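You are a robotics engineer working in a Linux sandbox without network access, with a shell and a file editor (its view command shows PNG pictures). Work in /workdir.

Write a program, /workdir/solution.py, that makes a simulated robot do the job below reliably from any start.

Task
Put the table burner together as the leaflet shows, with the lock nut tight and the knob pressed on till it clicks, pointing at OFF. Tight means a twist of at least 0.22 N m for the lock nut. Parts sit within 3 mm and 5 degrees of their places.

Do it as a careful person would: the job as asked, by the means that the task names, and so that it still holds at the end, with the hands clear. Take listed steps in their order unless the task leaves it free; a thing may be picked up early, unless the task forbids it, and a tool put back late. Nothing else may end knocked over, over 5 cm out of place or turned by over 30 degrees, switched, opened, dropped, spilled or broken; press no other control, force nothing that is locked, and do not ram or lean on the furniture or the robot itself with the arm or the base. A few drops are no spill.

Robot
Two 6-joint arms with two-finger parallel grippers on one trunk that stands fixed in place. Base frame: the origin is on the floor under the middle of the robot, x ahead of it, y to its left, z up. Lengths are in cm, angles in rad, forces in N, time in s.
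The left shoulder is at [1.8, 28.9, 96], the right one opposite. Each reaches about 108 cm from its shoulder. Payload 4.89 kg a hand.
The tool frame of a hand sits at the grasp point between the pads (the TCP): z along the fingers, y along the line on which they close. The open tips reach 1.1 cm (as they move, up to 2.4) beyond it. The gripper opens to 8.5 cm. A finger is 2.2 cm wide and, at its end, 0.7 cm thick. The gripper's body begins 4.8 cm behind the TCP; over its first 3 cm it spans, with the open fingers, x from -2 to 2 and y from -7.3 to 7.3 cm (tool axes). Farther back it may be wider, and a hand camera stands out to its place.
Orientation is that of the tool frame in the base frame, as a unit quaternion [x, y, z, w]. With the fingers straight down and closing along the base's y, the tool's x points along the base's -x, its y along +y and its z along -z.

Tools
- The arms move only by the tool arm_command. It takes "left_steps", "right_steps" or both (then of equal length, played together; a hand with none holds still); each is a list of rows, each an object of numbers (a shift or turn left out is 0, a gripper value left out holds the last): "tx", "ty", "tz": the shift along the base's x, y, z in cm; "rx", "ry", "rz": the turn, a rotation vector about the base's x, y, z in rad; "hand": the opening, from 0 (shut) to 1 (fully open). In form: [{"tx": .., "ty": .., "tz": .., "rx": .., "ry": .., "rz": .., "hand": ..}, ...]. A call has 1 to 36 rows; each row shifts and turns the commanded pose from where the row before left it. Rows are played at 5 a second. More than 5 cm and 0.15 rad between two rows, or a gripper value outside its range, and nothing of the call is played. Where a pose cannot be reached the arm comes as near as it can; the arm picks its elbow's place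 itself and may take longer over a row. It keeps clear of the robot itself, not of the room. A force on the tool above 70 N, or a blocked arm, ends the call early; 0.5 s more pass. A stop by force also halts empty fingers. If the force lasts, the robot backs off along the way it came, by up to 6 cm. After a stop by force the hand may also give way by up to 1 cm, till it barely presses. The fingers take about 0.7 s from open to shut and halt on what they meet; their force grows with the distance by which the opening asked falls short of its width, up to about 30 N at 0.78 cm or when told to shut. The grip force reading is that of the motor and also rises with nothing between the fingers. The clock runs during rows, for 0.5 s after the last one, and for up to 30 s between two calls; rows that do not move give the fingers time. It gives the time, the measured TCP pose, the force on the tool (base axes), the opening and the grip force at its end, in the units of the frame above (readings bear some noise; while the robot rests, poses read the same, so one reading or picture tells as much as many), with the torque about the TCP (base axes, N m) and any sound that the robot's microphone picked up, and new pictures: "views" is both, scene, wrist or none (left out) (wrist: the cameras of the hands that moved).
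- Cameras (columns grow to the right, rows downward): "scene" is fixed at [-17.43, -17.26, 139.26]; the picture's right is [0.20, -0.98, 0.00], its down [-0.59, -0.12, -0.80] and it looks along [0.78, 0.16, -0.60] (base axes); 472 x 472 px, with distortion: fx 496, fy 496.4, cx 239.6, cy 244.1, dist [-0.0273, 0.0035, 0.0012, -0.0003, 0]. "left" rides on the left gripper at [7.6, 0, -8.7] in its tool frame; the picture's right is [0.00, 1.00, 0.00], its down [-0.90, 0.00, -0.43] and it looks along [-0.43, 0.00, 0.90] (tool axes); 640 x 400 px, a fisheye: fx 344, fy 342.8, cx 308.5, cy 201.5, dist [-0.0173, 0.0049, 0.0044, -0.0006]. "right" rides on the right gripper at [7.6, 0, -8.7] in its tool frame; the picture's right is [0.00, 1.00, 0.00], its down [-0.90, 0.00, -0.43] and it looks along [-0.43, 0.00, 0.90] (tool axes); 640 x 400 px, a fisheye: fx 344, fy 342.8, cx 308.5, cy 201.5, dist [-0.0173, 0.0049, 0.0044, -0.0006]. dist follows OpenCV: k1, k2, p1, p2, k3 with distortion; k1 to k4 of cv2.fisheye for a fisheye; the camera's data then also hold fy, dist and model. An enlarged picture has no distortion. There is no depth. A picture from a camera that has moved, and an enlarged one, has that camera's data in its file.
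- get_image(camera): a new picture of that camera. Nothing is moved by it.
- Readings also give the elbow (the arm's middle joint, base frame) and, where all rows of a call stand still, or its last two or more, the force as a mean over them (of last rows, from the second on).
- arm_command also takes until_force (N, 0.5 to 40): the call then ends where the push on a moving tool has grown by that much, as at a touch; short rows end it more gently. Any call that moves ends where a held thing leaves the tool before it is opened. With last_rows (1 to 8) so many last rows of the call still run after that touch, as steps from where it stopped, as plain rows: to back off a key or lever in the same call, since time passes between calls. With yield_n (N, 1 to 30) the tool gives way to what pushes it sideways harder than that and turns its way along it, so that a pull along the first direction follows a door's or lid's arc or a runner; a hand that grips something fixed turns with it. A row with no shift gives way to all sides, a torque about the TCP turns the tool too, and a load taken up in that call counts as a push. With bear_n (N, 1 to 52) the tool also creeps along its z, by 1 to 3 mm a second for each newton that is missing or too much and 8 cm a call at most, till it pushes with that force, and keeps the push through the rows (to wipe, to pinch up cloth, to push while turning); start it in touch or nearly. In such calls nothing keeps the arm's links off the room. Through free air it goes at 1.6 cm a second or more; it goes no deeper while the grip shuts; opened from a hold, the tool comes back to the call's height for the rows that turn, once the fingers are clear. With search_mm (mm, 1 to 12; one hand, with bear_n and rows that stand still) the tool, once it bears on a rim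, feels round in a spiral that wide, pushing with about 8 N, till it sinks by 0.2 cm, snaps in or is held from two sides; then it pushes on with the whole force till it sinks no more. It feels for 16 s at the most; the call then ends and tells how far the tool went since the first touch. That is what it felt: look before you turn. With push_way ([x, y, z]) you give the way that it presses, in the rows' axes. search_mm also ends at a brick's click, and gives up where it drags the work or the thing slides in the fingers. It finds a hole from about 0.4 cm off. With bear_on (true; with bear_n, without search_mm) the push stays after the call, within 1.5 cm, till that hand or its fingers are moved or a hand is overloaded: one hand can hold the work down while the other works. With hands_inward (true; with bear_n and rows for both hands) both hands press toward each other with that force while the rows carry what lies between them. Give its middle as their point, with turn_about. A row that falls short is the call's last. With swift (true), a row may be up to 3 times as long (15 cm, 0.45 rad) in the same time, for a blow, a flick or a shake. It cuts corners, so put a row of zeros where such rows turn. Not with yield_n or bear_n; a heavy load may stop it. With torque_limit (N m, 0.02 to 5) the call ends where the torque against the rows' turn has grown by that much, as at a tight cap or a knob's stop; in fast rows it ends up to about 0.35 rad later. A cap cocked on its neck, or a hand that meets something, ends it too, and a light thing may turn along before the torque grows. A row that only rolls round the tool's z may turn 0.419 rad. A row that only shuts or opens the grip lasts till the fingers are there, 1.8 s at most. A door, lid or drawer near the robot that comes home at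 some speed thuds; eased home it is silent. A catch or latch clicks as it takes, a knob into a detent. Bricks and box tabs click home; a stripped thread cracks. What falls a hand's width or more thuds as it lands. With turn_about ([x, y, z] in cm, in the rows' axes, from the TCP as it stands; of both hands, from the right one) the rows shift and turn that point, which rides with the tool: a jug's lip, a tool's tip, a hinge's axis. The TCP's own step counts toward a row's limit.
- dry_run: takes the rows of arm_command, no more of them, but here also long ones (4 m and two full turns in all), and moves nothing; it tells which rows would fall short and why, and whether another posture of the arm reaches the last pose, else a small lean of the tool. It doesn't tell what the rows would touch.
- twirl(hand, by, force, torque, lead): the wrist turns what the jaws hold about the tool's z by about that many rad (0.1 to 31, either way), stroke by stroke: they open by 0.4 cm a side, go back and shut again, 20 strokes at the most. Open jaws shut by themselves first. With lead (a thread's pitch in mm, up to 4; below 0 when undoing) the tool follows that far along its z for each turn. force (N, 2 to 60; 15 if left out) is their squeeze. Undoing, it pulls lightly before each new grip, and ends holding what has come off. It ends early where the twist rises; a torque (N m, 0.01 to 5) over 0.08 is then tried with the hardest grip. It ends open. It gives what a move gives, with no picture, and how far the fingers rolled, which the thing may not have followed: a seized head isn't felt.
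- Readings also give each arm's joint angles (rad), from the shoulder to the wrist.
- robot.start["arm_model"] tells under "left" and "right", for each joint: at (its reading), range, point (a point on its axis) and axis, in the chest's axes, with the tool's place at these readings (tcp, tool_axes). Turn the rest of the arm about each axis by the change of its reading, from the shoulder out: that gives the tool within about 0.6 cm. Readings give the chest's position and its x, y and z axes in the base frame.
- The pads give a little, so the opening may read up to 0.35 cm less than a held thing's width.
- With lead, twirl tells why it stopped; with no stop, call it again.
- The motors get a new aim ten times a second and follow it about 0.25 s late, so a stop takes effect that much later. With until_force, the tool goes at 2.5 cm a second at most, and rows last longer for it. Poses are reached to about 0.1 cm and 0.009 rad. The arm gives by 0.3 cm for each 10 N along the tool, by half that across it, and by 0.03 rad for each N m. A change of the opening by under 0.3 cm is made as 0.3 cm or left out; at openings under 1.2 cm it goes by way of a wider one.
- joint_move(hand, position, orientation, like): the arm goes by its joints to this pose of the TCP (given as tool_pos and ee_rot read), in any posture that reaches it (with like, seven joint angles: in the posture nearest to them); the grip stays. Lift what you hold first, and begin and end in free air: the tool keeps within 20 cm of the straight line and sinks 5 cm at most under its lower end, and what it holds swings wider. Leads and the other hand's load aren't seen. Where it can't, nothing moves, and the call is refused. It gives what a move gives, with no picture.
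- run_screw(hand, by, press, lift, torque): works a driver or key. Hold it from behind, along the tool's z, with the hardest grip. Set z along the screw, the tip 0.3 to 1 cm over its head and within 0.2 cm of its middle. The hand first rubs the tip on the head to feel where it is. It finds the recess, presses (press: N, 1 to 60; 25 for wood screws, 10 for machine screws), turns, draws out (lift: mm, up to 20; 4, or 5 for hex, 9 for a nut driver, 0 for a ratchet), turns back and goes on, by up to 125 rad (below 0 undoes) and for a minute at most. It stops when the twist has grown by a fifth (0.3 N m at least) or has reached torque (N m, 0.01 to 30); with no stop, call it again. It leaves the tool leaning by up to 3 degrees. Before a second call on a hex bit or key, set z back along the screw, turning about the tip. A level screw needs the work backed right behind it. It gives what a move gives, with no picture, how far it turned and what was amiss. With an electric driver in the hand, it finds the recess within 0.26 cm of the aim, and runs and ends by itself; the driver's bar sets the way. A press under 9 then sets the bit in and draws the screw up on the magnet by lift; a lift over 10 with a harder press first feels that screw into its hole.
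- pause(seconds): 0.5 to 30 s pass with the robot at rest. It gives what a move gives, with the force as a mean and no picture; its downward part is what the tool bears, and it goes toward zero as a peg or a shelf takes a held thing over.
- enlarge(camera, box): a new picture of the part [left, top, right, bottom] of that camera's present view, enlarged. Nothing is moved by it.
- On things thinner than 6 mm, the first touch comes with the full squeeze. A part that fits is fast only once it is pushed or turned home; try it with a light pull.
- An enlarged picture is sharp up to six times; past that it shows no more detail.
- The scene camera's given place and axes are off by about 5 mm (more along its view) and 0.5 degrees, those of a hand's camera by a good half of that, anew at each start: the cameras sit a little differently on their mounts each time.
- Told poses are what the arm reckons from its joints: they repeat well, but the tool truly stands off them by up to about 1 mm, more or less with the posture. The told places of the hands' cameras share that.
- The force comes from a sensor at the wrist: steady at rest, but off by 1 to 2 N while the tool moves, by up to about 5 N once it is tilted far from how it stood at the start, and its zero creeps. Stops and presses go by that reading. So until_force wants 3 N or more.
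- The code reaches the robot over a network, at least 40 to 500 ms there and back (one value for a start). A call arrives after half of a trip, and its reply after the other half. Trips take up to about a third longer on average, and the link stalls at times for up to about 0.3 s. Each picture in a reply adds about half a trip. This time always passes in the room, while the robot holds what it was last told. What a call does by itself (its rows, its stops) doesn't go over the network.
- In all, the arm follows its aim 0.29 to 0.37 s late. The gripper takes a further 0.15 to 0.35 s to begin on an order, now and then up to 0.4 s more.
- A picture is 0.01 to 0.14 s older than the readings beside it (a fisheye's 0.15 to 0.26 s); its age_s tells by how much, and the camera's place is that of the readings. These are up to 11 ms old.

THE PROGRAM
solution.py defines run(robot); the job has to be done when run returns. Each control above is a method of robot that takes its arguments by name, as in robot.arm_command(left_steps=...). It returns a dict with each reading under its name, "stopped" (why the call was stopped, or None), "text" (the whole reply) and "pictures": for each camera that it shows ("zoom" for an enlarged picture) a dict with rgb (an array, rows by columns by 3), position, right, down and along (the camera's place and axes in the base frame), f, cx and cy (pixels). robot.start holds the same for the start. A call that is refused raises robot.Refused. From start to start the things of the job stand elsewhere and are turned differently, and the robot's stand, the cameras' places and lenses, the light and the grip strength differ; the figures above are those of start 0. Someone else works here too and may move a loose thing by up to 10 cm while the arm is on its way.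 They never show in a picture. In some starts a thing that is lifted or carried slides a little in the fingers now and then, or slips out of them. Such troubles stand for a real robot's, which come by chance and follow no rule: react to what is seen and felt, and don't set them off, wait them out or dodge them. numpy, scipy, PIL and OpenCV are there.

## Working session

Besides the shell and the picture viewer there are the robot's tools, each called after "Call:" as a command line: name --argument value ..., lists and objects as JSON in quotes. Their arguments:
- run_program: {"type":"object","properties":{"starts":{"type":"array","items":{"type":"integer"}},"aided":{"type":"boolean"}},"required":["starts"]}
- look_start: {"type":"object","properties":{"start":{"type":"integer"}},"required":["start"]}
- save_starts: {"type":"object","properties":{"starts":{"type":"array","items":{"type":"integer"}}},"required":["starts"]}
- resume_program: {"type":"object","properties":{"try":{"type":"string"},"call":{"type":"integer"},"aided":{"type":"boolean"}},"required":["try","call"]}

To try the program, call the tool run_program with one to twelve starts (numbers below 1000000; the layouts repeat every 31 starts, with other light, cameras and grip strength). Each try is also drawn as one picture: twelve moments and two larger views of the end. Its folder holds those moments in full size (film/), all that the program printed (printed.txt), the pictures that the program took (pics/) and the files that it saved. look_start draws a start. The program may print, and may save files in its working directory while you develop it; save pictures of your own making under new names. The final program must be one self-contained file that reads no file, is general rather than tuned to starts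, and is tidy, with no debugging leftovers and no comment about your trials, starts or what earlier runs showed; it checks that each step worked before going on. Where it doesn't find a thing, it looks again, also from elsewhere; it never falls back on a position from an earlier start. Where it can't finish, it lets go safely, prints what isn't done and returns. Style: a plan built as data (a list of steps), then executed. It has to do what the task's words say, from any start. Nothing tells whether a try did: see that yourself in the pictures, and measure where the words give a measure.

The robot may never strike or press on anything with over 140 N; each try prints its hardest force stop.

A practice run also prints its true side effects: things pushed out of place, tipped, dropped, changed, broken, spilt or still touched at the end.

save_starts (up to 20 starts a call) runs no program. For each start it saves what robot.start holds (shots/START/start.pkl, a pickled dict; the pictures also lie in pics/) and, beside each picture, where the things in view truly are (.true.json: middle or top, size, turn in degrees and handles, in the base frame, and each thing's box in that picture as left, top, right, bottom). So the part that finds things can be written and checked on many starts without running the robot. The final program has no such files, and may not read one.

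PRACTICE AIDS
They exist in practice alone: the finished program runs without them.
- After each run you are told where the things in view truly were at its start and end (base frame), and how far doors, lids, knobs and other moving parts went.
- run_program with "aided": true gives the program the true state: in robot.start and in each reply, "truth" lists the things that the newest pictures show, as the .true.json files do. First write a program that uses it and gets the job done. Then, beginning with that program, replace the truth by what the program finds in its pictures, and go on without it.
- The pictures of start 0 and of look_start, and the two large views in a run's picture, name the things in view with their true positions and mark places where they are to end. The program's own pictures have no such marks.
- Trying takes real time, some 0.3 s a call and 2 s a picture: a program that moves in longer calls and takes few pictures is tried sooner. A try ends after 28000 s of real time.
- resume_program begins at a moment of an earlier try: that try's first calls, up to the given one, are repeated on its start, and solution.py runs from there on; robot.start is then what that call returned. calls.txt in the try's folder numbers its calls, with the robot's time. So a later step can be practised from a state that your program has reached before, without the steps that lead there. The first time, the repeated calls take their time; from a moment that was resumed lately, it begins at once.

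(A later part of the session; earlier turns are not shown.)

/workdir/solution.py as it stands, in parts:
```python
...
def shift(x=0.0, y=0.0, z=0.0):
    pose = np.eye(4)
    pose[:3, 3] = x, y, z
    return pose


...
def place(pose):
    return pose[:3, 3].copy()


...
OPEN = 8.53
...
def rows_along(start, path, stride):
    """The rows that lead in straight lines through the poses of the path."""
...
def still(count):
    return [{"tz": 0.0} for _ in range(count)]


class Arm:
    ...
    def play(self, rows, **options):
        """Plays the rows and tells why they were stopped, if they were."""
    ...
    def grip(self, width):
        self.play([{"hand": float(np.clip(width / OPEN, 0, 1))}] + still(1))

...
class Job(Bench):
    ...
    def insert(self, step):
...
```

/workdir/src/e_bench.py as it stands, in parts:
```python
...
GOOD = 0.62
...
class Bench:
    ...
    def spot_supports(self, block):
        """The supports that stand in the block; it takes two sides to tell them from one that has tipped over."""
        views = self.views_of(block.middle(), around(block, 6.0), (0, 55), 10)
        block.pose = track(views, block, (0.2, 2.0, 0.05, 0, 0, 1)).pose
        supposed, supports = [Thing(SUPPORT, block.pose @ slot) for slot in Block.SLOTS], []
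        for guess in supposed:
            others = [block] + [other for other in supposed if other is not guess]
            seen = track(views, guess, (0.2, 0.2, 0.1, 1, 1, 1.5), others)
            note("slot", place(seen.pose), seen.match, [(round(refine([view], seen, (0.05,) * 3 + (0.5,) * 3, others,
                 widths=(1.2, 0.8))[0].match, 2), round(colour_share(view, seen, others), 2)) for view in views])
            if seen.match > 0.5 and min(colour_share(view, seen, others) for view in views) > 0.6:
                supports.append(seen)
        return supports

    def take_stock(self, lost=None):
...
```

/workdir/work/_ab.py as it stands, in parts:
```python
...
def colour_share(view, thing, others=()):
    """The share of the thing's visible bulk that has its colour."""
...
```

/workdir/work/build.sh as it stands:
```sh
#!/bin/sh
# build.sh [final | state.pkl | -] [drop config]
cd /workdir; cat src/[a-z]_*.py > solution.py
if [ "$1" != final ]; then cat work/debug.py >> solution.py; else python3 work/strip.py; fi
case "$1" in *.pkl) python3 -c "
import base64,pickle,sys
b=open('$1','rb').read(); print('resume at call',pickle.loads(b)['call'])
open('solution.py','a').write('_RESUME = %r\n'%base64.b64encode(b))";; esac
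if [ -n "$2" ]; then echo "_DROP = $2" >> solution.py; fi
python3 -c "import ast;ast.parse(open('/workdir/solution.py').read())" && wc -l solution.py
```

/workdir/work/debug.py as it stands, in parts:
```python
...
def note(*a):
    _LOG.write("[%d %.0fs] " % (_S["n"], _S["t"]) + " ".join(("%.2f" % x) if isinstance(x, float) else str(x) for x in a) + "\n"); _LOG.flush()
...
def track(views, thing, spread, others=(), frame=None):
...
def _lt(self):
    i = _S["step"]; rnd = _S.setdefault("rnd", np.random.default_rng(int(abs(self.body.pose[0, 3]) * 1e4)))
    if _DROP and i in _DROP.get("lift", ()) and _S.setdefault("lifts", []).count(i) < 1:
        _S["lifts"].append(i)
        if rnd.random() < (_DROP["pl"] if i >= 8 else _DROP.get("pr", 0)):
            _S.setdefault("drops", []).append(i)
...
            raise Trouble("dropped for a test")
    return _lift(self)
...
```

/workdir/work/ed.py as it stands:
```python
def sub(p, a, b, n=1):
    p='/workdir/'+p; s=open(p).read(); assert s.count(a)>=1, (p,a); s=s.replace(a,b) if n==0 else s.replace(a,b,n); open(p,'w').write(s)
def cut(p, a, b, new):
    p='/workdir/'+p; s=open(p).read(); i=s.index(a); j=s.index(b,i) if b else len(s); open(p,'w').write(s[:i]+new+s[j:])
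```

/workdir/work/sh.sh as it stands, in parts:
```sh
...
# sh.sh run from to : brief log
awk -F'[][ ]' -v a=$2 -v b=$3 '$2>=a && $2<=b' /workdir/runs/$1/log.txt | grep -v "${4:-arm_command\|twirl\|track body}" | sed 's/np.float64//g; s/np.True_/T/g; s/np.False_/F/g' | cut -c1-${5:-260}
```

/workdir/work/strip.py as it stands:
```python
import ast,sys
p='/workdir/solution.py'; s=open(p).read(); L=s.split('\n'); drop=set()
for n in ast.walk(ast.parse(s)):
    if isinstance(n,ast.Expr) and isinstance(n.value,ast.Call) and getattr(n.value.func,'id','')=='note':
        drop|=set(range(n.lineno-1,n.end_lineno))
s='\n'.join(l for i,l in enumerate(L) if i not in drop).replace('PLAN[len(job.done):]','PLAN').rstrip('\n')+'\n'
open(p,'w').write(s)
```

Call:
run_program --starts '[1031,1032,1033,1034,1035,1036,1037,1038]' --aided true

```text
start 1031: the program ran to its end; ended at 164 s after 86 calls; force stops 0; side effects: gr nut is still touched; picture: runs/030_start1031/film.png
truly, at the start (base frame, cm): burner body middle [57.5, -4.8, 78.8], turned 1.0 degrees; pan support middle [90.7, -4.0, 78.1], turned -175.0 degrees; pan support middle [90.3, 0.4, 78.1], turned -175.0 degrees; pan support middle [89.9, 4.8, 78.1], turned -175.0 degrees; pan support middle [89.6, 9.1, 78.1], turned -175.0 degrees; drip dish middle [33.1, 7.5, 74.7], turned 9.0 degrees; burner base middle [30.0, -16.1, 75.0], turned 12.0 degrees; small flame crown middle [74.5, -21.8, 75.0], turned 5.0 degrees; small enamel disc middle [85.9, -21.4, 74.7], turned -28.0 degrees; large flame crown middle [77.3, 6.0, 75.0], turned 6.0 degrees; enamel ring middle [77.3, -9.2, 74.7], turned 0.0 degrees; lock nut middle [42.1, -10.9, 74.6], turned -31.0 degrees; gas knob middle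 [40.6, -16.9, 75.1], turned 16.0 degrees; leaflet middle [65.5, 25.3, 87.3], turned -2.0 degrees
truly, at the end (base frame, cm): burner body middle [57.5, -4.8, 78.8], turned 1.0 degrees; pan support middle [90.7, -4.0, 78.1], turned -175.0 degrees; pan support middle [90.3, 0.4, 78.1], turned -175.0 degrees; pan support middle [89.9, 4.8, 78.1], turned -175.0 degrees; pan support middle [89.6, 9.1, 78.1], turned -175.0 degrees; drip dish middle [57.4, -3.5, 80.7], turned 9.0 degrees; burner base middle [57.5, -3.5, 81.8], turned 12.0 degrees; small flame crown middle [74.5, -21.8, 75.0], turned 5.0 degrees; small enamel disc middle [85.9, -21.4, 74.7], turned -28.0 degrees; large flame crown middle [77.3, 6.0, 75.0], turned 6.0 degrees; enamel ring middle [77.3, -9.2, 74.7], turned 0.0 degrees; lock nut middle [42.1, -10.9, 74.6], turned -31.0 degrees; gas knob middle [40.6, -16.9, 75.1], turned 16.0 degrees; leaflet middle [65.5, 25.3, 87.3], turned -2.0 degrees
 File "solution.py", line 1553, in attempt
    self.pick(step, thing)
    ~~~~~~~~~^^^^^^^^^^^^^
  File "solution.py", line 1699, in _pk2
    _S["step"] = PLAN.index(step); return _pick(self, step, thing)
                                          ~~~~~^^^^^^^^^^^^^^^^^^^
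  File "solution.py", line 1338, in pick
    self.lift()
    ~~~~~~~~~^^
  File "solution.py", line 1706, in _lt
    rows = rows_along(self.pose, [shift(z=3.0) @ self.pose], 0.6) + still(3); k = int(rnd.integers(2, 7))
                      ^^^^^^^^^
AttributeError: 'Job' object has no attribute 'pose'. Did you mean: 'loose'?

start 1032: the program ran to its end; ended at 170 s after 84 calls; force stops 0; side effects: gr nut is still touched; picture: runs/030_start1032/film.png
truly, at the start (base frame, cm): burner body middle [56.2, -6.4, 78.8], turned 4.0 degrees; pan support middle [92.6, -6.0, 78.1], turned -170.0 degrees; pan support middle [91.8, -1.7, 78.1], turned -170.0 degrees; pan support middle [91.0, 2.7, 78.1], turned -170.0 degrees; pan support middle [90.2, 7.0, 78.1], turned -170.0 degrees; drip dish middle [30.4, 0.8, 74.7], turned -1.0 degrees; burner base middle [30.1, -18.1, 75.0], turned 14.0 degrees; small flame crown middle [74.4, -19.8, 75.0], turned -3.0 degrees; small enamel disc middle [81.2, -22.3, 74.7], turned 16.0 degrees; large flame crown middle [78.3, 3.8, 75.0], turned -2.0 degrees; enamel ring middle [77.0, -9.8, 74.7], turned -5.0 degrees; lock nut middle [40.5, -14.8, 74.6], turned 3.0 degrees; gas knob middle [40.3, -22.6, 75.1], turned -1.0 degrees; leaflet middle [57.1, 24.4, 87.3], turned 4.0 degrees
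truly, at the end (base frame, cm): burner body middle [56.2, -6.4, 78.8], turned 4.0 degrees; pan support middle [92.6, -6.0, 78.1], turned -170.0 degrees; pan support middle [91.8, -1.7, 78.1], turned -170.0 degrees; pan support middle [91.0, 2.7, 78.1], turned -170.0 degrees; pan support middle [90.2, 7.0, 78.1], turned -170.0 degrees; drip dish middle [56.2, -5.2, 80.7], turned -1.0 degrees; burner base middle [56.2, -5.1, 81.8], turned 14.0 degrees; small flame crown middle [74.4, -19.8, 75.0], turned -3.0 degrees; small enamel disc middle [81.2, -22.3, 74.7], turned 16.0 degrees; large flame crown middle [78.3, 3.8, 75.0], turned -2.0 degrees; enamel ring middle [77.0, -9.8, 74.7], turned -5.0 degrees; lock nut middle [40.5, -14.7, 74.6], turned 3.0 degrees; gas knob middle [40.3, -22.6, 75.1], turned -1.0 degrees; leaflet middle [57.1, 24.4, 87.3], turned 4.0 degrees
 File "solution.py", line 1553, in attempt
    self.pick(step, thing)
    ~~~~~~~~~^^^^^^^^^^^^^
  File "solution.py", line 1699, in _pk2
    _S["step"] = PLAN.index(step); return _pick(self, step, thing)
                                          ~~~~~^^^^^^^^^^^^^^^^^^^
  File "solution.py", line 1338, in pick
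    self.lift()
    ~~~~~~~~~^^
  File "solution.py", line 1706, in _lt
    rows = rows_along(self.pose, [shift(z=3.0) @ self.pose], 0.6) + still(3); k = int(rnd.integers(2, 7))
                      ^^^^^^^^^
AttributeError: 'Job' object has no attribute 'pose'. Did you mean: 'loose'?

start 1033: the program ran to its end; ended at 81 s after 42 calls; force stops 0; side effects: gr pan is still touched; picture: runs/030_start1033/film.png
truly, at the start (base frame, cm): burner body middle [56.8, -4.3, 78.8], turned 2.0 degrees; pan support middle [90.7, -16.0, 78.1], turned -178.0 degrees; pan support middle [90.6, -11.6, 78.1], turned -178.0 degrees; pan support middle [90.4, -7.2, 78.1], turned -178.0 degrees; pan support middle [90.3, -2.8, 78.1], turned -178.0 degrees; drip dish middle [32.7, 3.1, 74.7], turned -3.0 degrees; burner base middle [28.1, -16.5, 75.0], turned -6.0 degrees; small flame crown middle [73.1, -17.8, 75.0], turned -3.0 degrees; small enamel disc middle [79.3, -19.8, 74.7], turned -14.0 degrees; large flame crown middle [78.0, 5.9, 75.0], turned -3.0 degrees; enamel ring middle [76.9, -7.4, 74.7], turned 0.0 degrees; lock nut middle [41.6, -10.7, 74.6], turned -9.0 degrees; gas knob middle [39.9, -20.9, 75.1], turned 22.0 degrees; leaflet middle [64.5, 26.9, 87.3], turned 0.0 degrees
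truly, at the end (base frame, cm): burner body middle [56.8, -4.3, 78.8], turned 2.0 degrees; pan support middle [90.7, -16.0, 78.1], turned -178.0 degrees; pan support middle [90.6, -11.6, 78.1], turned -178.0 degrees; pan support middle [90.4, -7.2, 78.1], turned -178.0 degrees; pan support middle [90.3, -2.8, 78.1], turned -178.0 degrees; drip dish middle [32.8, 2.9, 74.7], turned -4.0 degrees; burner base middle [28.1, -16.5, 75.0], turned -6.0 degrees; small flame crown middle [73.1, -17.8, 75.0], turned -3.0 degrees; small enamel disc middle [79.3, -19.8, 74.7], turned -14.0 degrees; large flame crown middle [78.0, 5.9, 75.0], turned -3.0 degrees; enamel ring middle [76.9, -7.4, 74.7], turned 0.0 degrees; lock nut middle [41.6, -10.7, 74.6], turned -9.0 degrees; gas knob middle [39.9, -20.9, 75.1], turned 22.0 degrees; leaflet middle [64.5, 26.9, 87.3], turned 0.0 degrees
 File "solution.py", line 1553, in attempt
    self.pick(step, thing)
    ~~~~~~~~~^^^^^^^^^^^^^
  File "solution.py", line 1699, in _pk2
    _S["step"] = PLAN.index(step); return _pick(self, step, thing)
                                          ~~~~~^^^^^^^^^^^^^^^^^^^
  File "solution.py", line 1338, in pick
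    self.lift()
    ~~~~~~~~~^^
  File "solution.py", line 1706, in _lt
    rows = rows_along(self.pose, [shift(z=3.0) @ self.pose], 0.6) + still(3); k = int(rnd.integers(2, 7))
                      ^^^^^^^^^
AttributeError: 'Job' object has no attribute 'pose'. Did you mean: 'loose'?

start 1034: the program ran to its end; ended at 430 s after 142 calls; force stops 0; side effects: gr cap small is still touched; picture: runs/030_start1034/film.png
truly, at the start (base frame, cm): burner body middle [55.6, -4.7, 78.8], turned -1.0 degrees; pan support middle [90.0, -6.5, 78.1], turned -177.0 degrees; pan support middle [89.8, -2.1, 78.1], turned -177.0 degrees; pan support middle [89.5, 2.3, 78.1], turned -177.0 degrees; pan support middle [89.3, 6.6, 78.1], turned -177.0 degrees; drip dish middle [32.0, 3.1, 74.7], turned -2.0 degrees; burner base middle [29.1, -15.1, 75.0], turned 6.0 degrees; small flame crown middle [72.9, -20.8, 75.0], turned -6.0 degrees; small enamel disc middle [84.6, -21.4, 74.7], turned 30.0 degrees; large flame crown middle [75.7, 5.6, 75.0], turned 6.0 degrees; enamel ring middle [77.2, -10.4, 74.7], turned 0.0 degrees; lock nut middle [40.2, -10.7, 74.6], turned -1.0 degrees; gas knob middle [45.6, -23.4, 75.1], turned 8.0 degrees; leaflet middle [59.9, 25.5, 87.3], turned -6.0 degrees; drying block middle [88.3, 0.0, 75.2], turned 3.0 degrees
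truly, at the end (base frame, cm): burner body middle [55.6, -4.8, 78.8], turned -1.0 degrees; pan support middle [90.0, -6.5, 78.1], turned -177.0 degrees; pan support middle [89.8, -2.1, 78.1], turned -177.0 degrees; pan support middle [89.5, 2.3, 78.1], turned -177.0 degrees; pan support middle [89.3, 6.6, 78.1], turned -177.0 degrees; drip dish middle [55.5, -3.5, 80.7], turned -3.0 degrees; burner base middle [55.6, -3.5, 81.8], turned 5.0 degrees; small flame crown middle [55.6, -3.5, 83.5], turned 48.0 degrees; small enamel disc middle [84.6, -21.3, 74.8], turned 31.0 degrees; large flame crown middle [75.7, 5.6, 75.0], turned 6.0 degrees; enamel ring middle [77.2, -10.4, 74.7], turned 0.0 degrees; lock nut middle [55.6, -3.5, 81.9], turned -16.0 degrees; gas knob middle [45.6, -23.4, 75.1], turned 8.0 degrees; tomato pizza slice middle [101.0, -17.0, 74.8], turned 3.0 degrees; drying block middle [88.3, 0.0, 75.2], turned 3.0 degrees; spinach pizza slice middle [101.0, -3.5, 74.8], turned -3.0 degrees
The small flame crown: it is not where it was
 File "solution.py", line 1553, in attempt
    self.pick(step, thing)
    ~~~~~~~~~^^^^^^^^^^^^^
  File "solution.py", line 1699, in _pk2
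    _S["step"] = PLAN.index(step); return _pick(self, step, thing)
                                          ~~~~~^^^^^^^^^^^^^^^^^^^
  File "solution.py", line 1338, in pick
    self.lift()
    ~~~~~~~~~^^
  File "solution.py", line 1706, in _lt
    rows = rows_along(self.pose, [shift(z=3.0) @ self.pose], 0.6) + still(3); k = int(rnd.integers(2, 7))
                      ^^^^^^^^^
AttributeError: 'Job' object has no attribute 'pose'. Did you mean: 'loose'?

start 1035: the program ran to its end; ended at 81 s after 43 calls; force stops 0; side effects: gr pan is still touched; picture: runs/030_start1035/film.png
truly, at the start (base frame, cm): burner body middle [57.1, -7.4, 78.8], turned -4.0 degrees; pan support middle [90.2, -7.8, 78.1], turned -178.0 degrees; pan support middle [90.1, -3.4, 78.1], turned -178.0 degrees; pan support middle [89.9, 0.9, 78.1], turned -178.0 degrees; pan support middle [89.8, 5.3, 78.1], turned -178.0 degrees; drip dish middle [31.3, 1.4, 74.7], turned -7.0 degrees; burner base middle [29.4, -15.5, 75.0], turned 4.0 degrees; small flame crown middle [73.5, -20.2, 75.0], turned -4.0 degrees; small enamel disc middle [86.1, -20.3, 74.7], turned 8.0 degrees; large flame crown middle [77.3, 5.2, 75.0], turned -7.0 degrees; enamel ring middle [77.9, -10.1, 74.7], turned 1.0 degrees; lock nut middle [38.9, -12.1, 74.6], turned 19.0 degrees; gas knob middle [40.5, -21.7, 75.1], turned 2.0 degrees; leaflet middle [56.0, 24.2, 87.3], turned 1.0 degrees; drying block middle [88.7, -1.3, 75.2], turned 2.0 degrees
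truly, at the end (base frame, cm): burner body middle [57.1, -7.4, 78.8], turned -4.0 degrees; pan support middle [90.2, -7.8, 78.1], turned -178.0 degrees; pan support middle [90.1, -3.4, 78.1], turned -178.0 degrees; pan support middle [89.9, 0.9, 78.1], turned -178.0 degrees; pan support middle [89.8, 5.3, 78.1], turned -178.0 degrees; drip dish middle [31.5, 1.3, 74.7], turned -9.0 degrees; burner base middle [29.4, -15.5, 75.0], turned 4.0 degrees; small flame crown middle [73.5, -20.2, 75.0], turned -4.0 degrees; small enamel disc middle [86.1, -20.3, 74.7], turned 8.0 degrees; large flame crown middle [77.3, 5.2, 75.0], turned -7.0 degrees; enamel ring middle [77.9, -10.1, 74.7], turned 1.0 degrees; lock nut middle [38.9, -12.1, 74.6], turned 19.0 degrees; gas knob middle [40.5, -21.7, 75.1], turned 2.0 degrees; leaflet middle [56.0, 24.2, 87.3], turned 1.0 degrees
 File "solution.py", line 1553, in attempt
    self.pick(step, thing)
    ~~~~~~~~~^^^^^^^^^^^^^
  File "solution.py", line 1699, in _pk2
    _S["step"] = PLAN.index(step); return _pick(self, step, thing)
                                          ~~~~~^^^^^^^^^^^^^^^^^^^
  File "solution.py", line 1338, in pick
    self.lift()
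    ~~~~~~~~~^^
  File "solution.py", line 1706, in _lt
    rows = rows_along(self.pose, [shift(z=3.0) @ self.pose], 0.6) + still(3); k = int(rnd.integers(2, 7))
                      ^^^^^^^^^
AttributeError: 'Job' object has no attribute 'pose'. Did you mean: 'loose'?

start 1036: the program ran to its end; ended at 92 s after 45 calls; force stops 0; side effects: gr pan is still touched; picture: runs/030_start1036/film.png
truly, at the start (base frame, cm): burner body middle [56.0, -4.6, 78.8], turned -2.0 degrees; pan support middle [89.5, -10.9, 78.1], turned -178.0 degrees; pan support middle [89.4, -6.5, 78.1], turned -178.0 degrees; pan support middle [89.3, -2.1, 78.1], turned -178.0 degrees; pan support middle [89.1, 2.3, 78.1], turned -178.0 degrees; drip dish middle [32.2, 0.3, 74.7], turned 2.0 degrees; burner base middle [28.4, -16.2, 75.0], turned -7.0 degrees; small flame crown middle [72.4, -21.9, 75.0], turned 11.0 degrees; small enamel disc middle [86.1, -17.9, 74.7], turned -11.0 degrees; large flame crown middle [76.6, 5.8, 75.0], turned 1.0 degrees; enamel ring middle [76.0, -8.4, 74.7], turned -3.0 degrees; lock nut middle [39.0, -13.2, 74.6], turned -6.0 degrees; gas knob middle [40.4, -23.2, 75.1], turned 9.0 degrees; leaflet middle [58.1, 26.9, 87.3], turned -8.0 degrees
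truly, at the end (base frame, cm): burner body middle [56.0, -4.6, 78.8], turned -2.0 degrees; pan support middle [89.5, -10.9, 78.1], turned -178.0 degrees; pan support middle [89.4, -6.5, 78.1], turned -178.0 degrees; pan support middle [89.3, -2.1, 78.1], turned -178.0 degrees; pan support middle [89.1, 2.3, 78.1], turned -178.0 degrees; drip dish middle [32.3, 0.1, 74.7], turned 1.0 degrees; burner base middle [28.4, -16.2, 75.0], turned -7.0 degrees; small flame crown middle [72.4, -21.9, 75.0], turned 11.0 degrees; small enamel disc middle [86.1, -17.9, 74.7], turned -11.0 degrees; large flame crown middle [76.6, 5.8, 75.0], turned 1.0 degrees; enamel ring middle [76.0, -8.4, 74.7], turned -3.0 degrees; lock nut middle [39.0, -13.2, 74.6], turned -6.0 degrees; gas knob middle [40.4, -23.2, 75.1], turned 9.0 degrees; leaflet middle [58.1, 26.9, 87.3], turned -8.0 degrees
 File "solution.py", line 1553, in attempt
    self.pick(step, thing)
    ~~~~~~~~~^^^^^^^^^^^^^
  File "solution.py", line 1699, in _pk2
    _S["step"] = PLAN.index(step); return _pick(self, step, thing)
                                          ~~~~~^^^^^^^^^^^^^^^^^^^
  File "solution.py", line 1338, in pick
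    self.lift()
    ~~~~~~~~~^^
  File "solution.py", line 1706, in _lt
    rows = rows_along(self.pose, [shift(z=3.0) @ self.pose], 0.6) + still(3); k = int(rnd.integers(2, 7))
                      ^^^^^^^^^
AttributeError: 'Job' object has no attribute 'pose'. Did you mean: 'loose'?

start 1037: the program ran to its end; ended at 617 s after 219 calls; force stops 0; side effects: gr support3 is still touched; picture: runs/030_start1037/film.png
truly, at the start (base frame, cm): burner body middle [57.2, -6.5, 78.8], turned 5.0 degrees; pan support middle [92.3, -11.6, 78.1], turned -172.0 degrees; pan support middle [91.7, -7.2, 78.1], turned -172.0 degrees; pan support middle [91.1, -2.8, 78.1], turned -172.0 degrees; pan support middle [90.5, 1.5, 78.1], turned -172.0 degrees; drip dish middle [33.8, 2.2, 74.7], turned 0.0 degrees; burner base middle [29.1, -16.0, 75.0], turned 17.0 degrees; small flame crown middle [75.0, -21.2, 75.0], turned 13.0 degrees; small enamel disc middle [81.1, -19.0, 74.7], turned -3.0 degrees; large flame crown middle [77.4, 5.6, 75.0], turned -3.0 degrees; enamel ring middle [77.3, -9.2, 74.7], turned 0.0 degrees; lock nut middle [39.8, -11.6, 74.6], turned 13.0 degrees; gas knob middle [39.7, -18.6, 75.1], turned 35.0 degrees; leaflet middle [51.6, 35.5, 81.6], turned -42.0 degrees
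truly, at the end (base frame, cm): burner body middle [57.2, -6.5, 78.8], turned 5.0 degrees; pan support middle [92.3, -11.6, 78.1], turned -172.0 degrees; pan support middle [91.7, -7.2, 78.1], turned -172.0 degrees; pan support middle [91.1, -2.8, 78.1], turned -172.0 degrees; pan support middle [90.5, 1.5, 78.1], turned -172.0 degrees; drip dish middle [57.2, -5.1, 80.7], turned 1.0 degrees; burner base middle [57.1, -5.2, 81.8], turned 17.0 degrees; small flame crown middle [57.2, -5.3, 83.5], turned 14.0 degrees; small enamel disc middle [57.2, -5.3, 84.6], turned 11.0 degrees; large flame crown middle [57.2, -5.2, 83.1], turned -4.0 degrees; enamel ring middle [57.2, -5.1, 84.3], turned 0.0 degrees; lock nut middle [57.1, -5.2, 81.9], turned 0.0 degrees; gas knob middle [58.2, -18.0, 81.4], turned 5.0 degrees; drying block middle [90.0, -5.2, 75.2], turned 8.0 degrees; spinach pizza slice middle [101.0, -3.5, 74.8], turned -3.0 degrees; hummus pot middle [101.0, 7.5, 75.0], turned 0.0 degrees
 File "solution.py", line 1553, in attempt
    self.pick(step, thing)
    ~~~~~~~~~^^^^^^^^^^^^^
  File "solution.py", line 1699, in _pk2
    _S["step"] = PLAN.index(step); return _pick(self, step, thing)
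                                          ~~~~~^^^^^^^^^^^^^^^^^^^
  File "solution.py", line 1338, in pick
    self.lift()
    ~~~~~~~~~^^
  File "solution.py", line 1706, in _lt
    rows = rows_along(self.pose, [shift(z=3.0) @ self.pose], 0.6) + still(3); k = int(rnd.integers(2, 7))
                      ^^^^^^^^^
AttributeError: 'Job' object has no attribute 'pose'. Did you mean: 'loose'?

start 1038: the program ran to its end; ended at 124 s after 67 calls; force stops 0; side effects: gr bowl is still touched; picture: runs/030_start1038/film.png
truly, at the start (base frame, cm): burner body middle [56.6, -6.1, 78.8], turned 4.0 degrees; pan support middle [92.5, -15.9, 78.1], turned -176.0 degrees; pan support middle [92.2, -11.6, 78.1], turned -176.0 degrees; pan support middle [91.8, -7.2, 78.1], turned -176.0 degrees; pan support middle [91.5, -2.8, 78.1], turned -176.0 degrees; drip dish middle [32.5, 2.3, 74.7], turned -3.0 degrees; burner base middle [30.4, -14.0, 75.0], turned -7.0 degrees; small flame crown middle [74.7, -19.9, 75.0], turned -29.0 degrees; small enamel disc middle [81.6, -22.0, 74.7], turned 3.0 degrees; large flame crown middle [77.0, 5.7, 75.0], turned -1.0 degrees; enamel ring middle [78.6, -9.0, 74.7], turned -6.0 degrees; lock nut middle [40.3, -13.1, 74.6], turned -3.0 degrees; gas knob middle [40.6, -20.8, 75.1], turned 5.0 degrees; leaflet middle [58.1, 25.2, 87.3], turned -7.0 degrees
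truly, at the end (base frame, cm): burner body middle [56.6, -6.1, 78.8], turned 4.0 degrees; pan support middle [92.5, -15.9, 78.1], turned -176.0 degrees; pan support middle [92.2, -11.6, 78.1], turned -176.0 degrees; pan support middle [91.8, -7.2, 78.1], turned -176.0 degrees; pan support middle [91.5, -2.8, 78.1], turned -176.0 degrees; drip dish middle [56.6, -4.9, 80.7], turned -18.0 degrees; burner base middle [30.4, -13.9, 75.0], turned -7.0 degrees; small flame crown middle [74.7, -19.9, 75.0], turned -29.0 degrees; small enamel disc middle [81.6, -22.0, 74.7], turned 3.0 degrees; large flame crown middle [77.0, 5.7, 75.0], turned -1.0 degrees; enamel ring middle [78.6, -9.0, 74.7], turned -6.0 degrees; lock nut middle [40.3, -13.1, 74.6], turned -3.0 degrees; gas knob middle [40.6, -20.8, 75.1], turned 5.0 degrees; leaflet middle [58.1, 25.2, 87.3], turned -7.0 degrees
 File "solution.py", line 1553, in attempt
    self.pick(step, thing)
    ~~~~~~~~~^^^^^^^^^^^^^
  File "solution.py", line 1699, in _pk2
    _S["step"] = PLAN.index(step); return _pick(self, step, thing)
                                          ~~~~~^^^^^^^^^^^^^^^^^^^
  File "solution.py", line 1338, in pick
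    self.lift()
    ~~~~~~~~~^^
  File "solution.py", line 1706, in _lt
    rows = rows_along(self.pose, [shift(z=3.0) @ self.pose], 0.6) + still(3); k = int(rnd.integers(2, 7))
                      ^^^^^^^^^
AttributeError: 'Job' object has no attribute 'pose'. Did you mean: 'loose'?
```

```bash
cd /workdir; python3 - <<'E'
import sys; sys.path.insert(0,'work')
from ed import *
sub('work/debug.py','rows = rows_along(self.pose, [shift(z=3.0) @ self.pose], 0.6) + still(3); k','arm = self.arm; rows = rows_along(arm.pose, [shift(z=3.0) @ arm.pose], 0.6) + still(3); k')
sub('work/debug.py','''rows[k]["hand"] = float((self.width + 0.35) / OPEN)
            self.play(rows); self.grip(0.0); note("DROP in lift", k, place(self.pose), "w", self.width)''','''rows[k]["hand"] = float((arm.width + 0.5) / OPEN)
            arm.play(rows); arm.grip(0.0); note("DROP in lift", k, place(arm.pose), "w", arm.width)''')
E
grep -h "] slot" runs/030_*/log.txt | sed 's/np.float64//g' | awk '{ $1=""; $2=""; print }' | cut -c1-100; work/build.sh - "dict(steps=(),p=0,lift=range(12),pl=0.75,pr=0.2)"; sed -n '/^def _lt/,/^Job.pick/p' solution.py
```

```text
  slot [87.03 8.94 74.53] 0.79 [(0.85, 1.0), (0.81, 1.0)]
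  slot [87.33 4.57 74.55] 0.84 [(0.96, 1.0), (0.78, 1.0)]
  slot [87.7 0.16 74.54] 0.75 [(0.85, 1.0), (0.77, 1.0)]
  slot [88.07 -4.16 74.52] 0.71 [(0.78, 1.0), (0.76, 1.0)]
  slot [87.61 6.53 74.38] 0.89 [(0.89, 1.0), (0.9, 0.62)]
  slot [88.4 2.2 74.38] 0.91 [(0.95, 1.0), (0.9, 1.0)]
  slot [89.2 -2.16 74.4 ] 0.88 [(0.9, 1.0), (0.9, 0.69)]
  slot [89.95 -6.5 74.4 ] 0.84 [(0.85, 1.0), (0.86, 1.0)]
  slot [87.79 -3. 74.54] 0.79 [(0.85, 1.0), (0.8, 1.0)]
  slot [87.85 -7.41 74.59] 0.83 [(0.94, 1.0), (0.78, 1.0)]
  slot [ 88.03 -11.82 74.53] 0.76 [(0.81, 1.0), (0.78, 0.62)]
  slot [ 88.16 -16.18 74.52] 0.76 [(0.84, 1.0), (0.77, 1.0)]
  slot [86.64 6.64 74.49] 0.80 [(0.84, 1.0), (0.82, 1.0)]
  slot [86.81 2.21 74.54] 0.84 [(0.94, 1.0), (0.77, 1.0)]
  slot [87.1 -2.21 74.49] 0.76 [(0.76, 1.0), (0.78, 0.54)]
  slot [87.3 -6.56 74.51] 0.74 [(0.82, 1.0), (0.77, 1.0)]
  slot [87.23 5.23 74.56] 0.82 [(0.85, 1.0), (0.86, 0.92)]
  slot [87.31 0.8 74.62] 0.83 [(0.9, 1.0), (0.83, 1.0)]
  slot [87.52 -3.6 74.57] 0.85 [(0.89, 1.0), (0.85, 0.85)]
  slot [87.65 -7.99 74.57] 0.79 [(0.85, 1.0), (0.82, 1.0)]
  slot [86.61 2.06 74.46] 0.82 [(0.87, 1.0), (0.81, 1.0)]
  slot [86.64 -2.39 74.53] 0.81 [(0.89, 1.0), (0.78, 0.92)]
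  slot [86.82 -6.78 74.5 ] 0.76 [(0.77, 1.0), (0.81, 0.69)]
  slot [ 86.92 -11.14 74.5 ] 0.75 [(0.83, 1.0), (0.79, 1.0)]
  slot [87.84 1.15 74.48] 0.81 [(0.88, 1.0), (0.78, 0.85)]
  slot [88.46 -3.21 74.48] 0.83 [(0.95, 1.0), (0.75, 1.0)]
  slot [89.08 -7.57 74.47] 0.80 [(0.84, 1.0), (0.8, 0.69)]
  slot [ 89.68 -11.92 74.46] 0.79 [(0.84, 1.0), (0.81, 1.0)]
  slot [88.82 -2.96 74.49] 0.83 [(0.88, 1.0), (0.84, 0.92)]
  slot [89.15 -7.4 74.51] 0.87 [(0.95, 1.0), (0.84, 1.0)]
  slot [ 89.5 -11.76 74.49] 0.82 [(0.87, 1.0), (0.83, 0.62)]
  slot [ 89.84 -16.09 74.47] 0.78 [(0.84, 1.0), (0.81, 1.0)]
1758 solution.py
def _lt(self):
    i = _S["step"]; rnd = _S.setdefault("rnd", np.random.default_rng(int(abs(self.body.pose[0, 3]) * 1e4)))
    if _DROP and i in _DROP.get("lift", ()) and _S.setdefault("lifts", []).count(i) < 1:
        _S["lifts"].append(i)
        if rnd.random() < (_DROP["pl"] if i >= 8 else _DROP.get("pr", 0)):
            _S.setdefault("drops", []).append(i)
            arm = self.arm; rows = rows_along(arm.pose, [shift(z=3.0) @ arm.pose], 0.6) + still(3); k = int(rnd.integers(2, 7))
            rows[k]["hand"] = float((arm.width + 0.5) / OPEN)
            arm.play(rows); arm.grip(0.0); note("DROP in lift", k, place(arm.pose), "w", arm.width)
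            raise Trouble("dropped for a test")
    return _lift(self)
Job.pick, Job.lift = _pk2, _lt
```

```bash
cd /workdir; python3 - <<'E'
import sys; sys.path.insert(0,'work')
from ed import *
cut('src/e_bench.py','''            seen = track(views, guess, (0.2, 0.2, 0.1, 1, 1, 1.5), others)
''','''        return supports
''','''            seen, aside = (track([view], guess, (0.2, 0.2, 0.1, 1, 1, 1.5), others) for view in views)
            note("slot", seen.match, aside.match, colour_share(views[0], seen, others))
            if min(seen.match, aside.match) > GOOD - 0.05 and colour_share(views[0], seen, others) > 0.6:
                supports.append(seen)
''')
E
work/build.sh - "dict(steps=(),p=0,lift=range(12),pl=0.75,pr=0.2)"
```

```text
1757 solution.py
```

Call:
run_program --starts '[1031,1032,1033,1034,1035,1036,1037,1038]' --aided true

```text
start 1031: the program ran to its end; ended at 847 s after 360 calls; force stops 0; side effects: none; picture: runs/031_start1031/film.png
truly, at the start (base frame, cm): burner body middle [57.5, -4.8, 78.8], turned 1.0 degrees; pan support middle [90.7, -4.0, 78.1], turned -175.0 degrees; pan support middle [90.3, 0.4, 78.1], turned -175.0 degrees; pan support middle [89.9, 4.8, 78.1], turned -175.0 degrees; pan support middle [89.6, 9.1, 78.1], turned -175.0 degrees; drip dish middle [33.1, 7.5, 74.7], turned 9.0 degrees; burner base middle [30.0, -16.1, 75.0], turned 12.0 degrees; small flame crown middle [74.5, -21.8, 75.0], turned 5.0 degrees; small enamel disc middle [85.9, -21.4, 74.7], turned -28.0 degrees; large flame crown middle [77.3, 6.0, 75.0], turned 6.0 degrees; enamel ring middle [77.3, -9.2, 74.7], turned 0.0 degrees; lock nut middle [42.1, -10.9, 74.6], turned -31.0 degrees; gas knob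 middle [40.6, -16.9, 75.1], turned 16.0 degrees; leaflet middle [65.5, 25.3, 87.3], turned -2.0 degrees
truly, at the end (base frame, cm): burner body middle [57.5, -4.8, 78.8], turned 1.0 degrees; pan support middle [63.2, -9.1, 83.6], turned -44.0 degrees; pan support middle [63.0, 2.1, 83.6], turned 46.0 degrees; pan support middle [51.8, -9.2, 83.6], turned -134.0 degrees; pan support middle [51.7, 2.0, 83.6], turned 136.0 degrees; drip dish middle [57.5, -3.6, 80.7], turned 9.0 degrees; burner base middle [57.5, -3.5, 81.8], turned 13.0 degrees; small flame crown middle [57.4, -3.5, 83.5], turned 85.0 degrees; small enamel disc middle [57.4, -3.6, 84.6], turned -30.0 degrees; large flame crown middle [57.5, -3.5, 83.1], turned 6.0 degrees; enamel ring middle [57.5, -3.6, 84.3], turned 1.0 degrees; lock nut middle [57.4, -3.5, 81.9], turned -43.0 degrees; gas knob middle [57.6, -16.3, 81.4], turned 0.0 degrees; leaflet middle [65.5, 25.3, 87.3], turned -2.0 degrees
The small flame crown: it is not where it was
The gas knob: dropped for a test
The pan support: it does not sit well in the fingers
The pan support: dropped for a test

start 1032: the program ran to its end; ended at 987 s after 394 calls; force stops 0; side effects: none; picture: runs/031_start1032/film.png
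truly, at the start (base frame, cm): burner body middle [56.2, -6.4, 78.8], turned 4.0 degrees; pan support middle [92.6, -6.0, 78.1], turned -170.0 degrees; pan support middle [91.8, -1.7, 78.1], turned -170.0 degrees; pan support middle [91.0, 2.7, 78.1], turned -170.0 degrees; pan support middle [90.2, 7.0, 78.1], turned -170.0 degrees; drip dish middle [30.4, 0.8, 74.7], turned -1.0 degrees; burner base middle [30.1, -18.1, 75.0], turned 14.0 degrees; small flame crown middle [74.4, -19.8, 75.0], turned -3.0 degrees; small enamel disc middle [81.2, -22.3, 74.7], turned 16.0 degrees; large flame crown middle [78.3, 3.8, 75.0], turned -2.0 degrees; enamel ring middle [77.0, -9.8, 74.7], turned -5.0 degrees; lock nut middle [40.5, -14.8, 74.6], turned 3.0 degrees; gas knob middle [40.3, -22.6, 75.1], turned -1.0 degrees; leaflet middle [57.1, 24.4, 87.3], turned 4.0 degrees
truly, at the end (base frame, cm): burner body middle [56.2, -6.4, 78.8], turned 4.0 degrees; pan support middle [62.1, -10.4, 83.6], turned -42.0 degrees; pan support middle [61.4, 0.9, 83.6], turned 49.0 degrees; pan support middle [50.9, -11.1, 83.6], turned -131.0 degrees; pan support middle [50.2, 0.1, 83.6], turned 139.0 degrees; drip dish middle [56.2, -5.2, 80.7], turned 0.0 degrees; burner base middle [56.2, -5.1, 81.8], turned 10.0 degrees; small flame crown middle [56.2, -5.2, 83.5], turned -7.0 degrees; small enamel disc middle [56.2, -5.2, 84.6], turned 13.0 degrees; large flame crown middle [56.2, -5.1, 83.1], turned -16.0 degrees; enamel ring middle [56.2, -5.1, 84.3], turned -5.0 degrees; lock nut middle [56.2, -5.1, 81.9], turned -12.0 degrees; gas knob middle [56.9, -17.9, 81.4], turned 4.0 degrees; leaflet middle [57.1, 24.4, 87.3], turned 4.0 degrees
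The drip dish: dropped for a test
The burner base: it does not go into its place
The small flame crown: dropped for a test
The pan support: dropped for a test
The pan support: dropped for a test
The pan support: dropped for a test

start 1033: the program ran to its end; ended at 847 s after 381 calls; force stops 0; side effects: none; picture: runs/031_start1033/film.png
truly, at the start (base frame, cm): burner body middle [56.8, -4.3, 78.8], turned 2.0 degrees; pan support middle [90.7, -16.0, 78.1], turned -178.0 degrees; pan support middle [90.6, -11.6, 78.1], turned -178.0 degrees; pan support middle [90.4, -7.2, 78.1], turned -178.0 degrees; pan support middle [90.3, -2.8, 78.1], turned -178.0 degrees; drip dish middle [32.7, 3.1, 74.7], turned -3.0 degrees; burner base middle [28.1, -16.5, 75.0], turned -6.0 degrees; small flame crown middle [73.1, -17.8, 75.0], turned -3.0 degrees; small enamel disc middle [79.3, -19.8, 74.7], turned -14.0 degrees; large flame crown middle [78.0, 5.9, 75.0], turned -3.0 degrees; enamel ring middle [76.9, -7.4, 74.7], turned 0.0 degrees; lock nut middle [41.6, -10.7, 74.6], turned -9.0 degrees; gas knob middle [39.9, -20.9, 75.1], turned 22.0 degrees; leaflet middle [64.5, 26.9, 87.3], turned 0.0 degrees
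truly, at the end (base frame, cm): burner body middle [56.8, -4.3, 78.8], turned 2.0 degrees; pan support middle [62.6, -8.5, 83.6], turned -43.0 degrees; pan support middle [62.3, 2.7, 83.7], turned 47.0 degrees; pan support middle [51.3, -8.9, 83.6], turned -133.0 degrees; pan support middle [51.0, 2.4, 83.6], turned 137.0 degrees; drip dish middle [56.7, -3.0, 80.7], turned -4.0 degrees; burner base middle [56.8, -3.0, 81.8], turned -6.0 degrees; small flame crown middle [56.8, -3.1, 83.5], turned -3.0 degrees; small enamel disc middle [56.8, -3.1, 84.6], turned -10.0 degrees; large flame crown middle [56.8, -3.1, 83.1], turned -18.0 degrees; enamel ring middle [56.8, -3.0, 84.3], turned 0.0 degrees; lock nut middle [56.8, -3.1, 81.9], turned -31.0 degrees; gas knob middle [57.2, -15.9, 81.4], turned 1.0 degrees; leaflet middle [64.5, 26.9, 87.3], turned 0.0 degrees
The small enamel disc: dropped for a test
The large flame crown: dropped for a test
The pan support: dropped for a test
The pan support: dropped for a test
The pan support: dropped for a test

start 1034: the program ran to its end; ended at 911 s after 375 calls; force stops 0; side effects: none; picture: runs/031_start1034/film.png
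truly, at the start (base frame, cm): burner body middle [55.6, -4.7, 78.8], turned -1.0 degrees; pan support middle [90.0, -6.5, 78.1], turned -177.0 degrees; pan support middle [89.8, -2.1, 78.1], turned -177.0 degrees; pan support middle [89.5, 2.3, 78.1], turned -177.0 degrees; pan support middle [89.3, 6.6, 78.1], turned -177.0 degrees; drip dish middle [32.0, 3.1, 74.7], turned -2.0 degrees; burner base middle [29.1, -15.1, 75.0], turned 6.0 degrees; small flame crown middle [72.9, -20.8, 75.0], turned -6.0 degrees; small enamel disc middle [84.6, -21.4, 74.7], turned 30.0 degrees; large flame crown middle [75.7, 5.6, 75.0], turned 6.0 degrees; enamel ring middle [77.2, -10.4, 74.7], turned 0.0 degrees; lock nut middle [40.2, -10.7, 74.6], turned -1.0 degrees; gas knob middle [45.6, -23.4, 75.1], turned 8.0 degrees; leaflet middle [59.9, 25.5, 87.3], turned -6.0 degrees; drying block middle [88.3, 0.0, 75.2], turned 3.0 degrees
truly, at the end (base frame, cm): burner body middle [55.6, -4.7, 78.8], turned -1.0 degrees; pan support middle [61.1, -9.2, 83.6], turned -46.0 degrees; pan support middle [61.3, 2.1, 83.6], turned 44.0 degrees; pan support middle [49.8, -9.0, 83.6], turned -136.0 degrees; pan support middle [50.0, 2.2, 83.6], turned 134.0 degrees; drip dish middle [55.5, -3.5, 80.7], turned -4.0 degrees; burner base middle [55.6, -3.5, 81.8], turned 4.0 degrees; small flame crown middle [55.6, -3.6, 83.5], turned -6.0 degrees; small enamel disc middle [55.6, -3.6, 84.6], turned 34.0 degrees; large flame crown middle [55.5, -3.5, 83.1], turned 6.0 degrees; enamel ring middle [55.5, -3.5, 84.3], turned 0.0 degrees; lock nut middle [55.6, -3.5, 81.9], turned -17.0 degrees; gas knob middle [55.4, -16.3, 81.4], turned -1.0 degrees; leaflet middle [59.9, 25.5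, 87.3], turned -6.0 degrees
The drip dish: dropped for a test
The pan support: dropped for a test
The pan support: dropped for a test
The pan support: dropped for a test

start 1035: the program ran to its end; ended at 928 s after 413 calls; force stops 0; side effects: none; picture: runs/031_start1035/film.png
truly, at the start (base frame, cm): burner body middle [57.1, -7.4, 78.8], turned -4.0 degrees; pan support middle [90.2, -7.8, 78.1], turned -178.0 degrees; pan support middle [90.1, -3.4, 78.1], turned -178.0 degrees; pan support middle [89.9, 0.9, 78.1], turned -178.0 degrees; pan support middle [89.8, 5.3, 78.1], turned -178.0 degrees; drip dish middle [31.3, 1.4, 74.7], turned -7.0 degrees; burner base middle [29.4, -15.5, 75.0], turned 4.0 degrees; small flame crown middle [73.5, -20.2, 75.0], turned -4.0 degrees; small enamel disc middle [86.1, -20.3, 74.7], turned 8.0 degrees; large flame crown middle [77.3, 5.2, 75.0], turned -7.0 degrees; enamel ring middle [77.9, -10.1, 74.7], turned 1.0 degrees; lock nut middle [38.9, -12.1, 74.6], turned 19.0 degrees; gas knob middle [40.5, -21.7, 75.1], turned 2.0 degrees; leaflet middle [56.0, 24.2, 87.3], turned 1.0 degrees; drying block middle [88.7, -1.3, 75.2], turned 2.0 degrees
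truly, at the end (base frame, cm): burner body middle [57.1, -7.4, 78.8], turned -4.0 degrees; pan support middle [62.5, -12.1, 83.7], turned -49.0 degrees; pan support middle [63.2, -0.9, 83.6], turned 41.0 degrees; pan support middle [51.3, -11.4, 83.6], turned -139.0 degrees; pan support middle [51.9, -0.1, 83.6], turned 131.0 degrees; drip dish middle [57.3, -6.1, 80.7], turned -9.0 degrees; burner base middle [57.2, -6.1, 81.8], turned 4.0 degrees; small flame crown middle [57.2, -6.2, 83.5], turned -7.0 degrees; small enamel disc middle [57.2, -6.2, 84.6], turned 10.0 degrees; large flame crown middle [57.2, -6.1, 83.1], turned -10.0 degrees; enamel ring middle [57.2, -6.0, 84.3], turned 1.0 degrees; lock nut middle [57.2, -6.1, 81.9], turned -1.0 degrees; gas knob middle [56.4, -18.9, 81.4], turned -3.0 degrees; leaflet middle [56.0, 24.2, 87.3], turned 1.0 degrees
The large flame crown: dropped for a test
The large flame crown: a move was stopped in row 7 (right hand): the held thing left the tool; the commanded pose is now the measured one
The enamel ring: a move was stopped in row 4 (right hand): the held thing left the tool; the commanded pose is now the measured one
The pan support: dropped for a test
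The pan support: dropped for a test
The pan support: dropped for a test
The pan support: dropped for a test

start 1036: the program ran to its end; ended at 971 s after 397 calls; force stops 0; side effects: none; picture: runs/031_start1036/film.png
truly, at the start (base frame, cm): burner body middle [56.0, -4.6, 78.8], turned -2.0 degrees; pan support middle [89.5, -10.9, 78.1], turned -178.0 degrees; pan support middle [89.4, -6.5, 78.1], turned -178.0 degrees; pan support middle [89.3, -2.1, 78.1], turned -178.0 degrees; pan support middle [89.1, 2.3, 78.1], turned -178.0 degrees; drip dish middle [32.2, 0.3, 74.7], turned 2.0 degrees; burner base middle [28.4, -16.2, 75.0], turned -7.0 degrees; small flame crown middle [72.4, -21.9, 75.0], turned 11.0 degrees; small enamel disc middle [86.1, -17.9, 74.7], turned -11.0 degrees; large flame crown middle [76.6, 5.8, 75.0], turned 1.0 degrees; enamel ring middle [76.0, -8.4, 74.7], turned -3.0 degrees; lock nut middle [39.0, -13.2, 74.6], turned -6.0 degrees; gas knob middle [40.4, -23.2, 75.1], turned 9.0 degrees; leaflet middle [58.1, 26.9, 87.3], turned -8.0 degrees
truly, at the end (base frame, cm): burner body middle [56.0, -4.6, 78.8], turned -2.0 degrees; pan support middle [61.5, -9.3, 83.7], turned -47.0 degrees; pan support middle [61.9, 2.0, 83.6], turned 43.0 degrees; pan support middle [50.1, -8.8, 83.6], turned -137.0 degrees; pan support middle [50.6, 2.5, 83.6], turned 133.0 degrees; drip dish middle [55.9, -3.4, 80.7], turned 1.0 degrees; burner base middle [56.0, -3.4, 81.8], turned -7.0 degrees; small flame crown middle [56.0, -3.4, 83.5], turned 13.0 degrees; small enamel disc middle [56.0, -3.5, 84.6], turned -56.0 degrees; large flame crown middle [56.0, -3.4, 83.1], turned 0.0 degrees; enamel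 ring middle [56.0, -3.3, 84.3], turned -3.0 degrees; lock nut middle [56.0, -3.4, 81.9], turned -27.0 degrees; gas knob middle [55.5, -16.2, 81.4], turned -3.0 degrees; leaflet middle [58.1, 26.9, 87.3], turned -8.0 degrees
The drip dish: dropped for a test
The lock nut: dropped for a test
The large flame crown: dropped for a test
The pan support: dropped for a test
The pan support: dropped for a test
The pan support: dropped for a test

start 1037: the program ran to its end; ended at 892 s after 371 calls; force stops 0; side effects: none; picture: runs/031_start1037/film.png
truly, at the start (base frame, cm): burner body middle [57.2, -6.5, 78.8], turned 5.0 degrees; pan support middle [92.3, -11.6, 78.1], turned -172.0 degrees; pan support middle [91.7, -7.2, 78.1], turned -172.0 degrees; pan support middle [91.1, -2.8, 78.1], turned -172.0 degrees; pan support middle [90.5, 1.5, 78.1], turned -172.0 degrees; drip dish middle [33.8, 2.2, 74.7], turned 0.0 degrees; burner base middle [29.1, -16.0, 75.0], turned 17.0 degrees; small flame crown middle [75.0, -21.2, 75.0], turned 13.0 degrees; small enamel disc middle [81.1, -19.0, 74.7], turned -3.0 degrees; large flame crown middle [77.4, 5.6, 75.0], turned -3.0 degrees; enamel ring middle [77.3, -9.2, 74.7], turned 0.0 degrees; lock nut middle [39.8, -11.6, 74.6], turned 13.0 degrees; gas knob middle [39.7, -18.6, 75.1], turned 35.0 degrees; leaflet middle [51.6, 35.5, 81.6], turned -42.0 degrees
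truly, at the end (base frame, cm): burner body middle [57.2, -6.5, 78.8], turned 5.0 degrees; pan support middle [63.2, -10.3, 83.6], turned -40.0 degrees; pan support middle [62.3, 1.0, 83.7], turned 50.0 degrees; pan support middle [52.0, -11.3, 83.6], turned -130.0 degrees; pan support middle [51.1, -0.1, 83.6], turned 140.0 degrees; drip dish middle [57.1, -5.2, 80.7], turned 0.0 degrees; burner base middle [57.1, -5.2, 81.8], turned 17.0 degrees; small flame crown middle [57.1, -5.2, 83.5], turned 18.0 degrees; small enamel disc middle [57.1, -5.2, 84.6], turned 12.0 degrees; large flame crown middle [57.1, -5.2, 83.1], turned -4.0 degrees; enamel ring middle [57.1, -5.2, 84.3], turned 0.0 degrees; lock nut middle [57.1, -5.2, 81.9], turned 6.0 degrees; gas knob middle [58.2, -18.0, 81.4], turned 4.0 degrees; leaflet middle [51.6, 35.5, 81.6], turned -42.0 degrees
The lock nut: dropped for a test
The small flame crown: dropped for a test
The large flame crown: dropped for a test
The pan support: dropped for a test
The pan support: dropped for a test

start 1038: the program ran to its end; ended at 889 s after 378 calls; force stops 0; side effects: none; picture: runs/031_start1038/film.png
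truly, at the start (base frame, cm): burner body middle [56.6, -6.1, 78.8], turned 4.0 degrees; pan support middle [92.5, -15.9, 78.1], turned -176.0 degrees; pan support middle [92.2, -11.6, 78.1], turned -176.0 degrees; pan support middle [91.8, -7.2, 78.1], turned -176.0 degrees; pan support middle [91.5, -2.8, 78.1], turned -176.0 degrees; drip dish middle [32.5, 2.3, 74.7], turned -3.0 degrees; burner base middle [30.4, -14.0, 75.0], turned -7.0 degrees; small flame crown middle [74.7, -19.9, 75.0], turned -29.0 degrees; small enamel disc middle [81.6, -22.0, 74.7], turned 3.0 degrees; large flame crown middle [77.0, 5.7, 75.0], turned -1.0 degrees; enamel ring middle [78.6, -9.0, 74.7], turned -6.0 degrees; lock nut middle [40.3, -13.1, 74.6], turned -3.0 degrees; gas knob middle [40.6, -20.8, 75.1], turned 5.0 degrees; leaflet middle [58.1, 25.2, 87.3], turned -7.0 degrees
truly, at the end (base frame, cm): burner body middle [56.6, -6.1, 78.8], turned 4.0 degrees; pan support middle [62.5, -10.1, 83.6], turned -41.0 degrees; pan support middle [61.7, 1.2, 83.6], turned 49.0 degrees; pan support middle [51.2, -10.8, 83.6], turned -131.0 degrees; pan support middle [50.5, 0.5, 83.6], turned 139.0 degrees; drip dish middle [56.5, -4.8, 80.7], turned -5.0 degrees; burner base middle [56.5, -4.8, 81.8], turned -6.0 degrees; small flame crown middle [56.5, -4.9, 83.5], turned -25.0 degrees; small enamel disc middle [56.5, -4.9, 84.6], turned 7.0 degrees; large flame crown middle [56.5, -4.7, 83.1], turned -1.0 degrees; enamel ring middle [56.6, -4.7, 84.3], turned -6.0 degrees; lock nut middle [56.5, -4.8, 81.9], turned -26.0 degrees; gas knob middle [57.3, -17.6, 81.4], turned 2.0 degrees; leaflet middle [58.1, 25.2, 87.3], turned -7.0 degrees
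The drip dish: it is not where it was
The lock nut: dropped for a test
The pan support: dropped for a test
The pan support: dropped for a test
The pan support: dropped for a test
```

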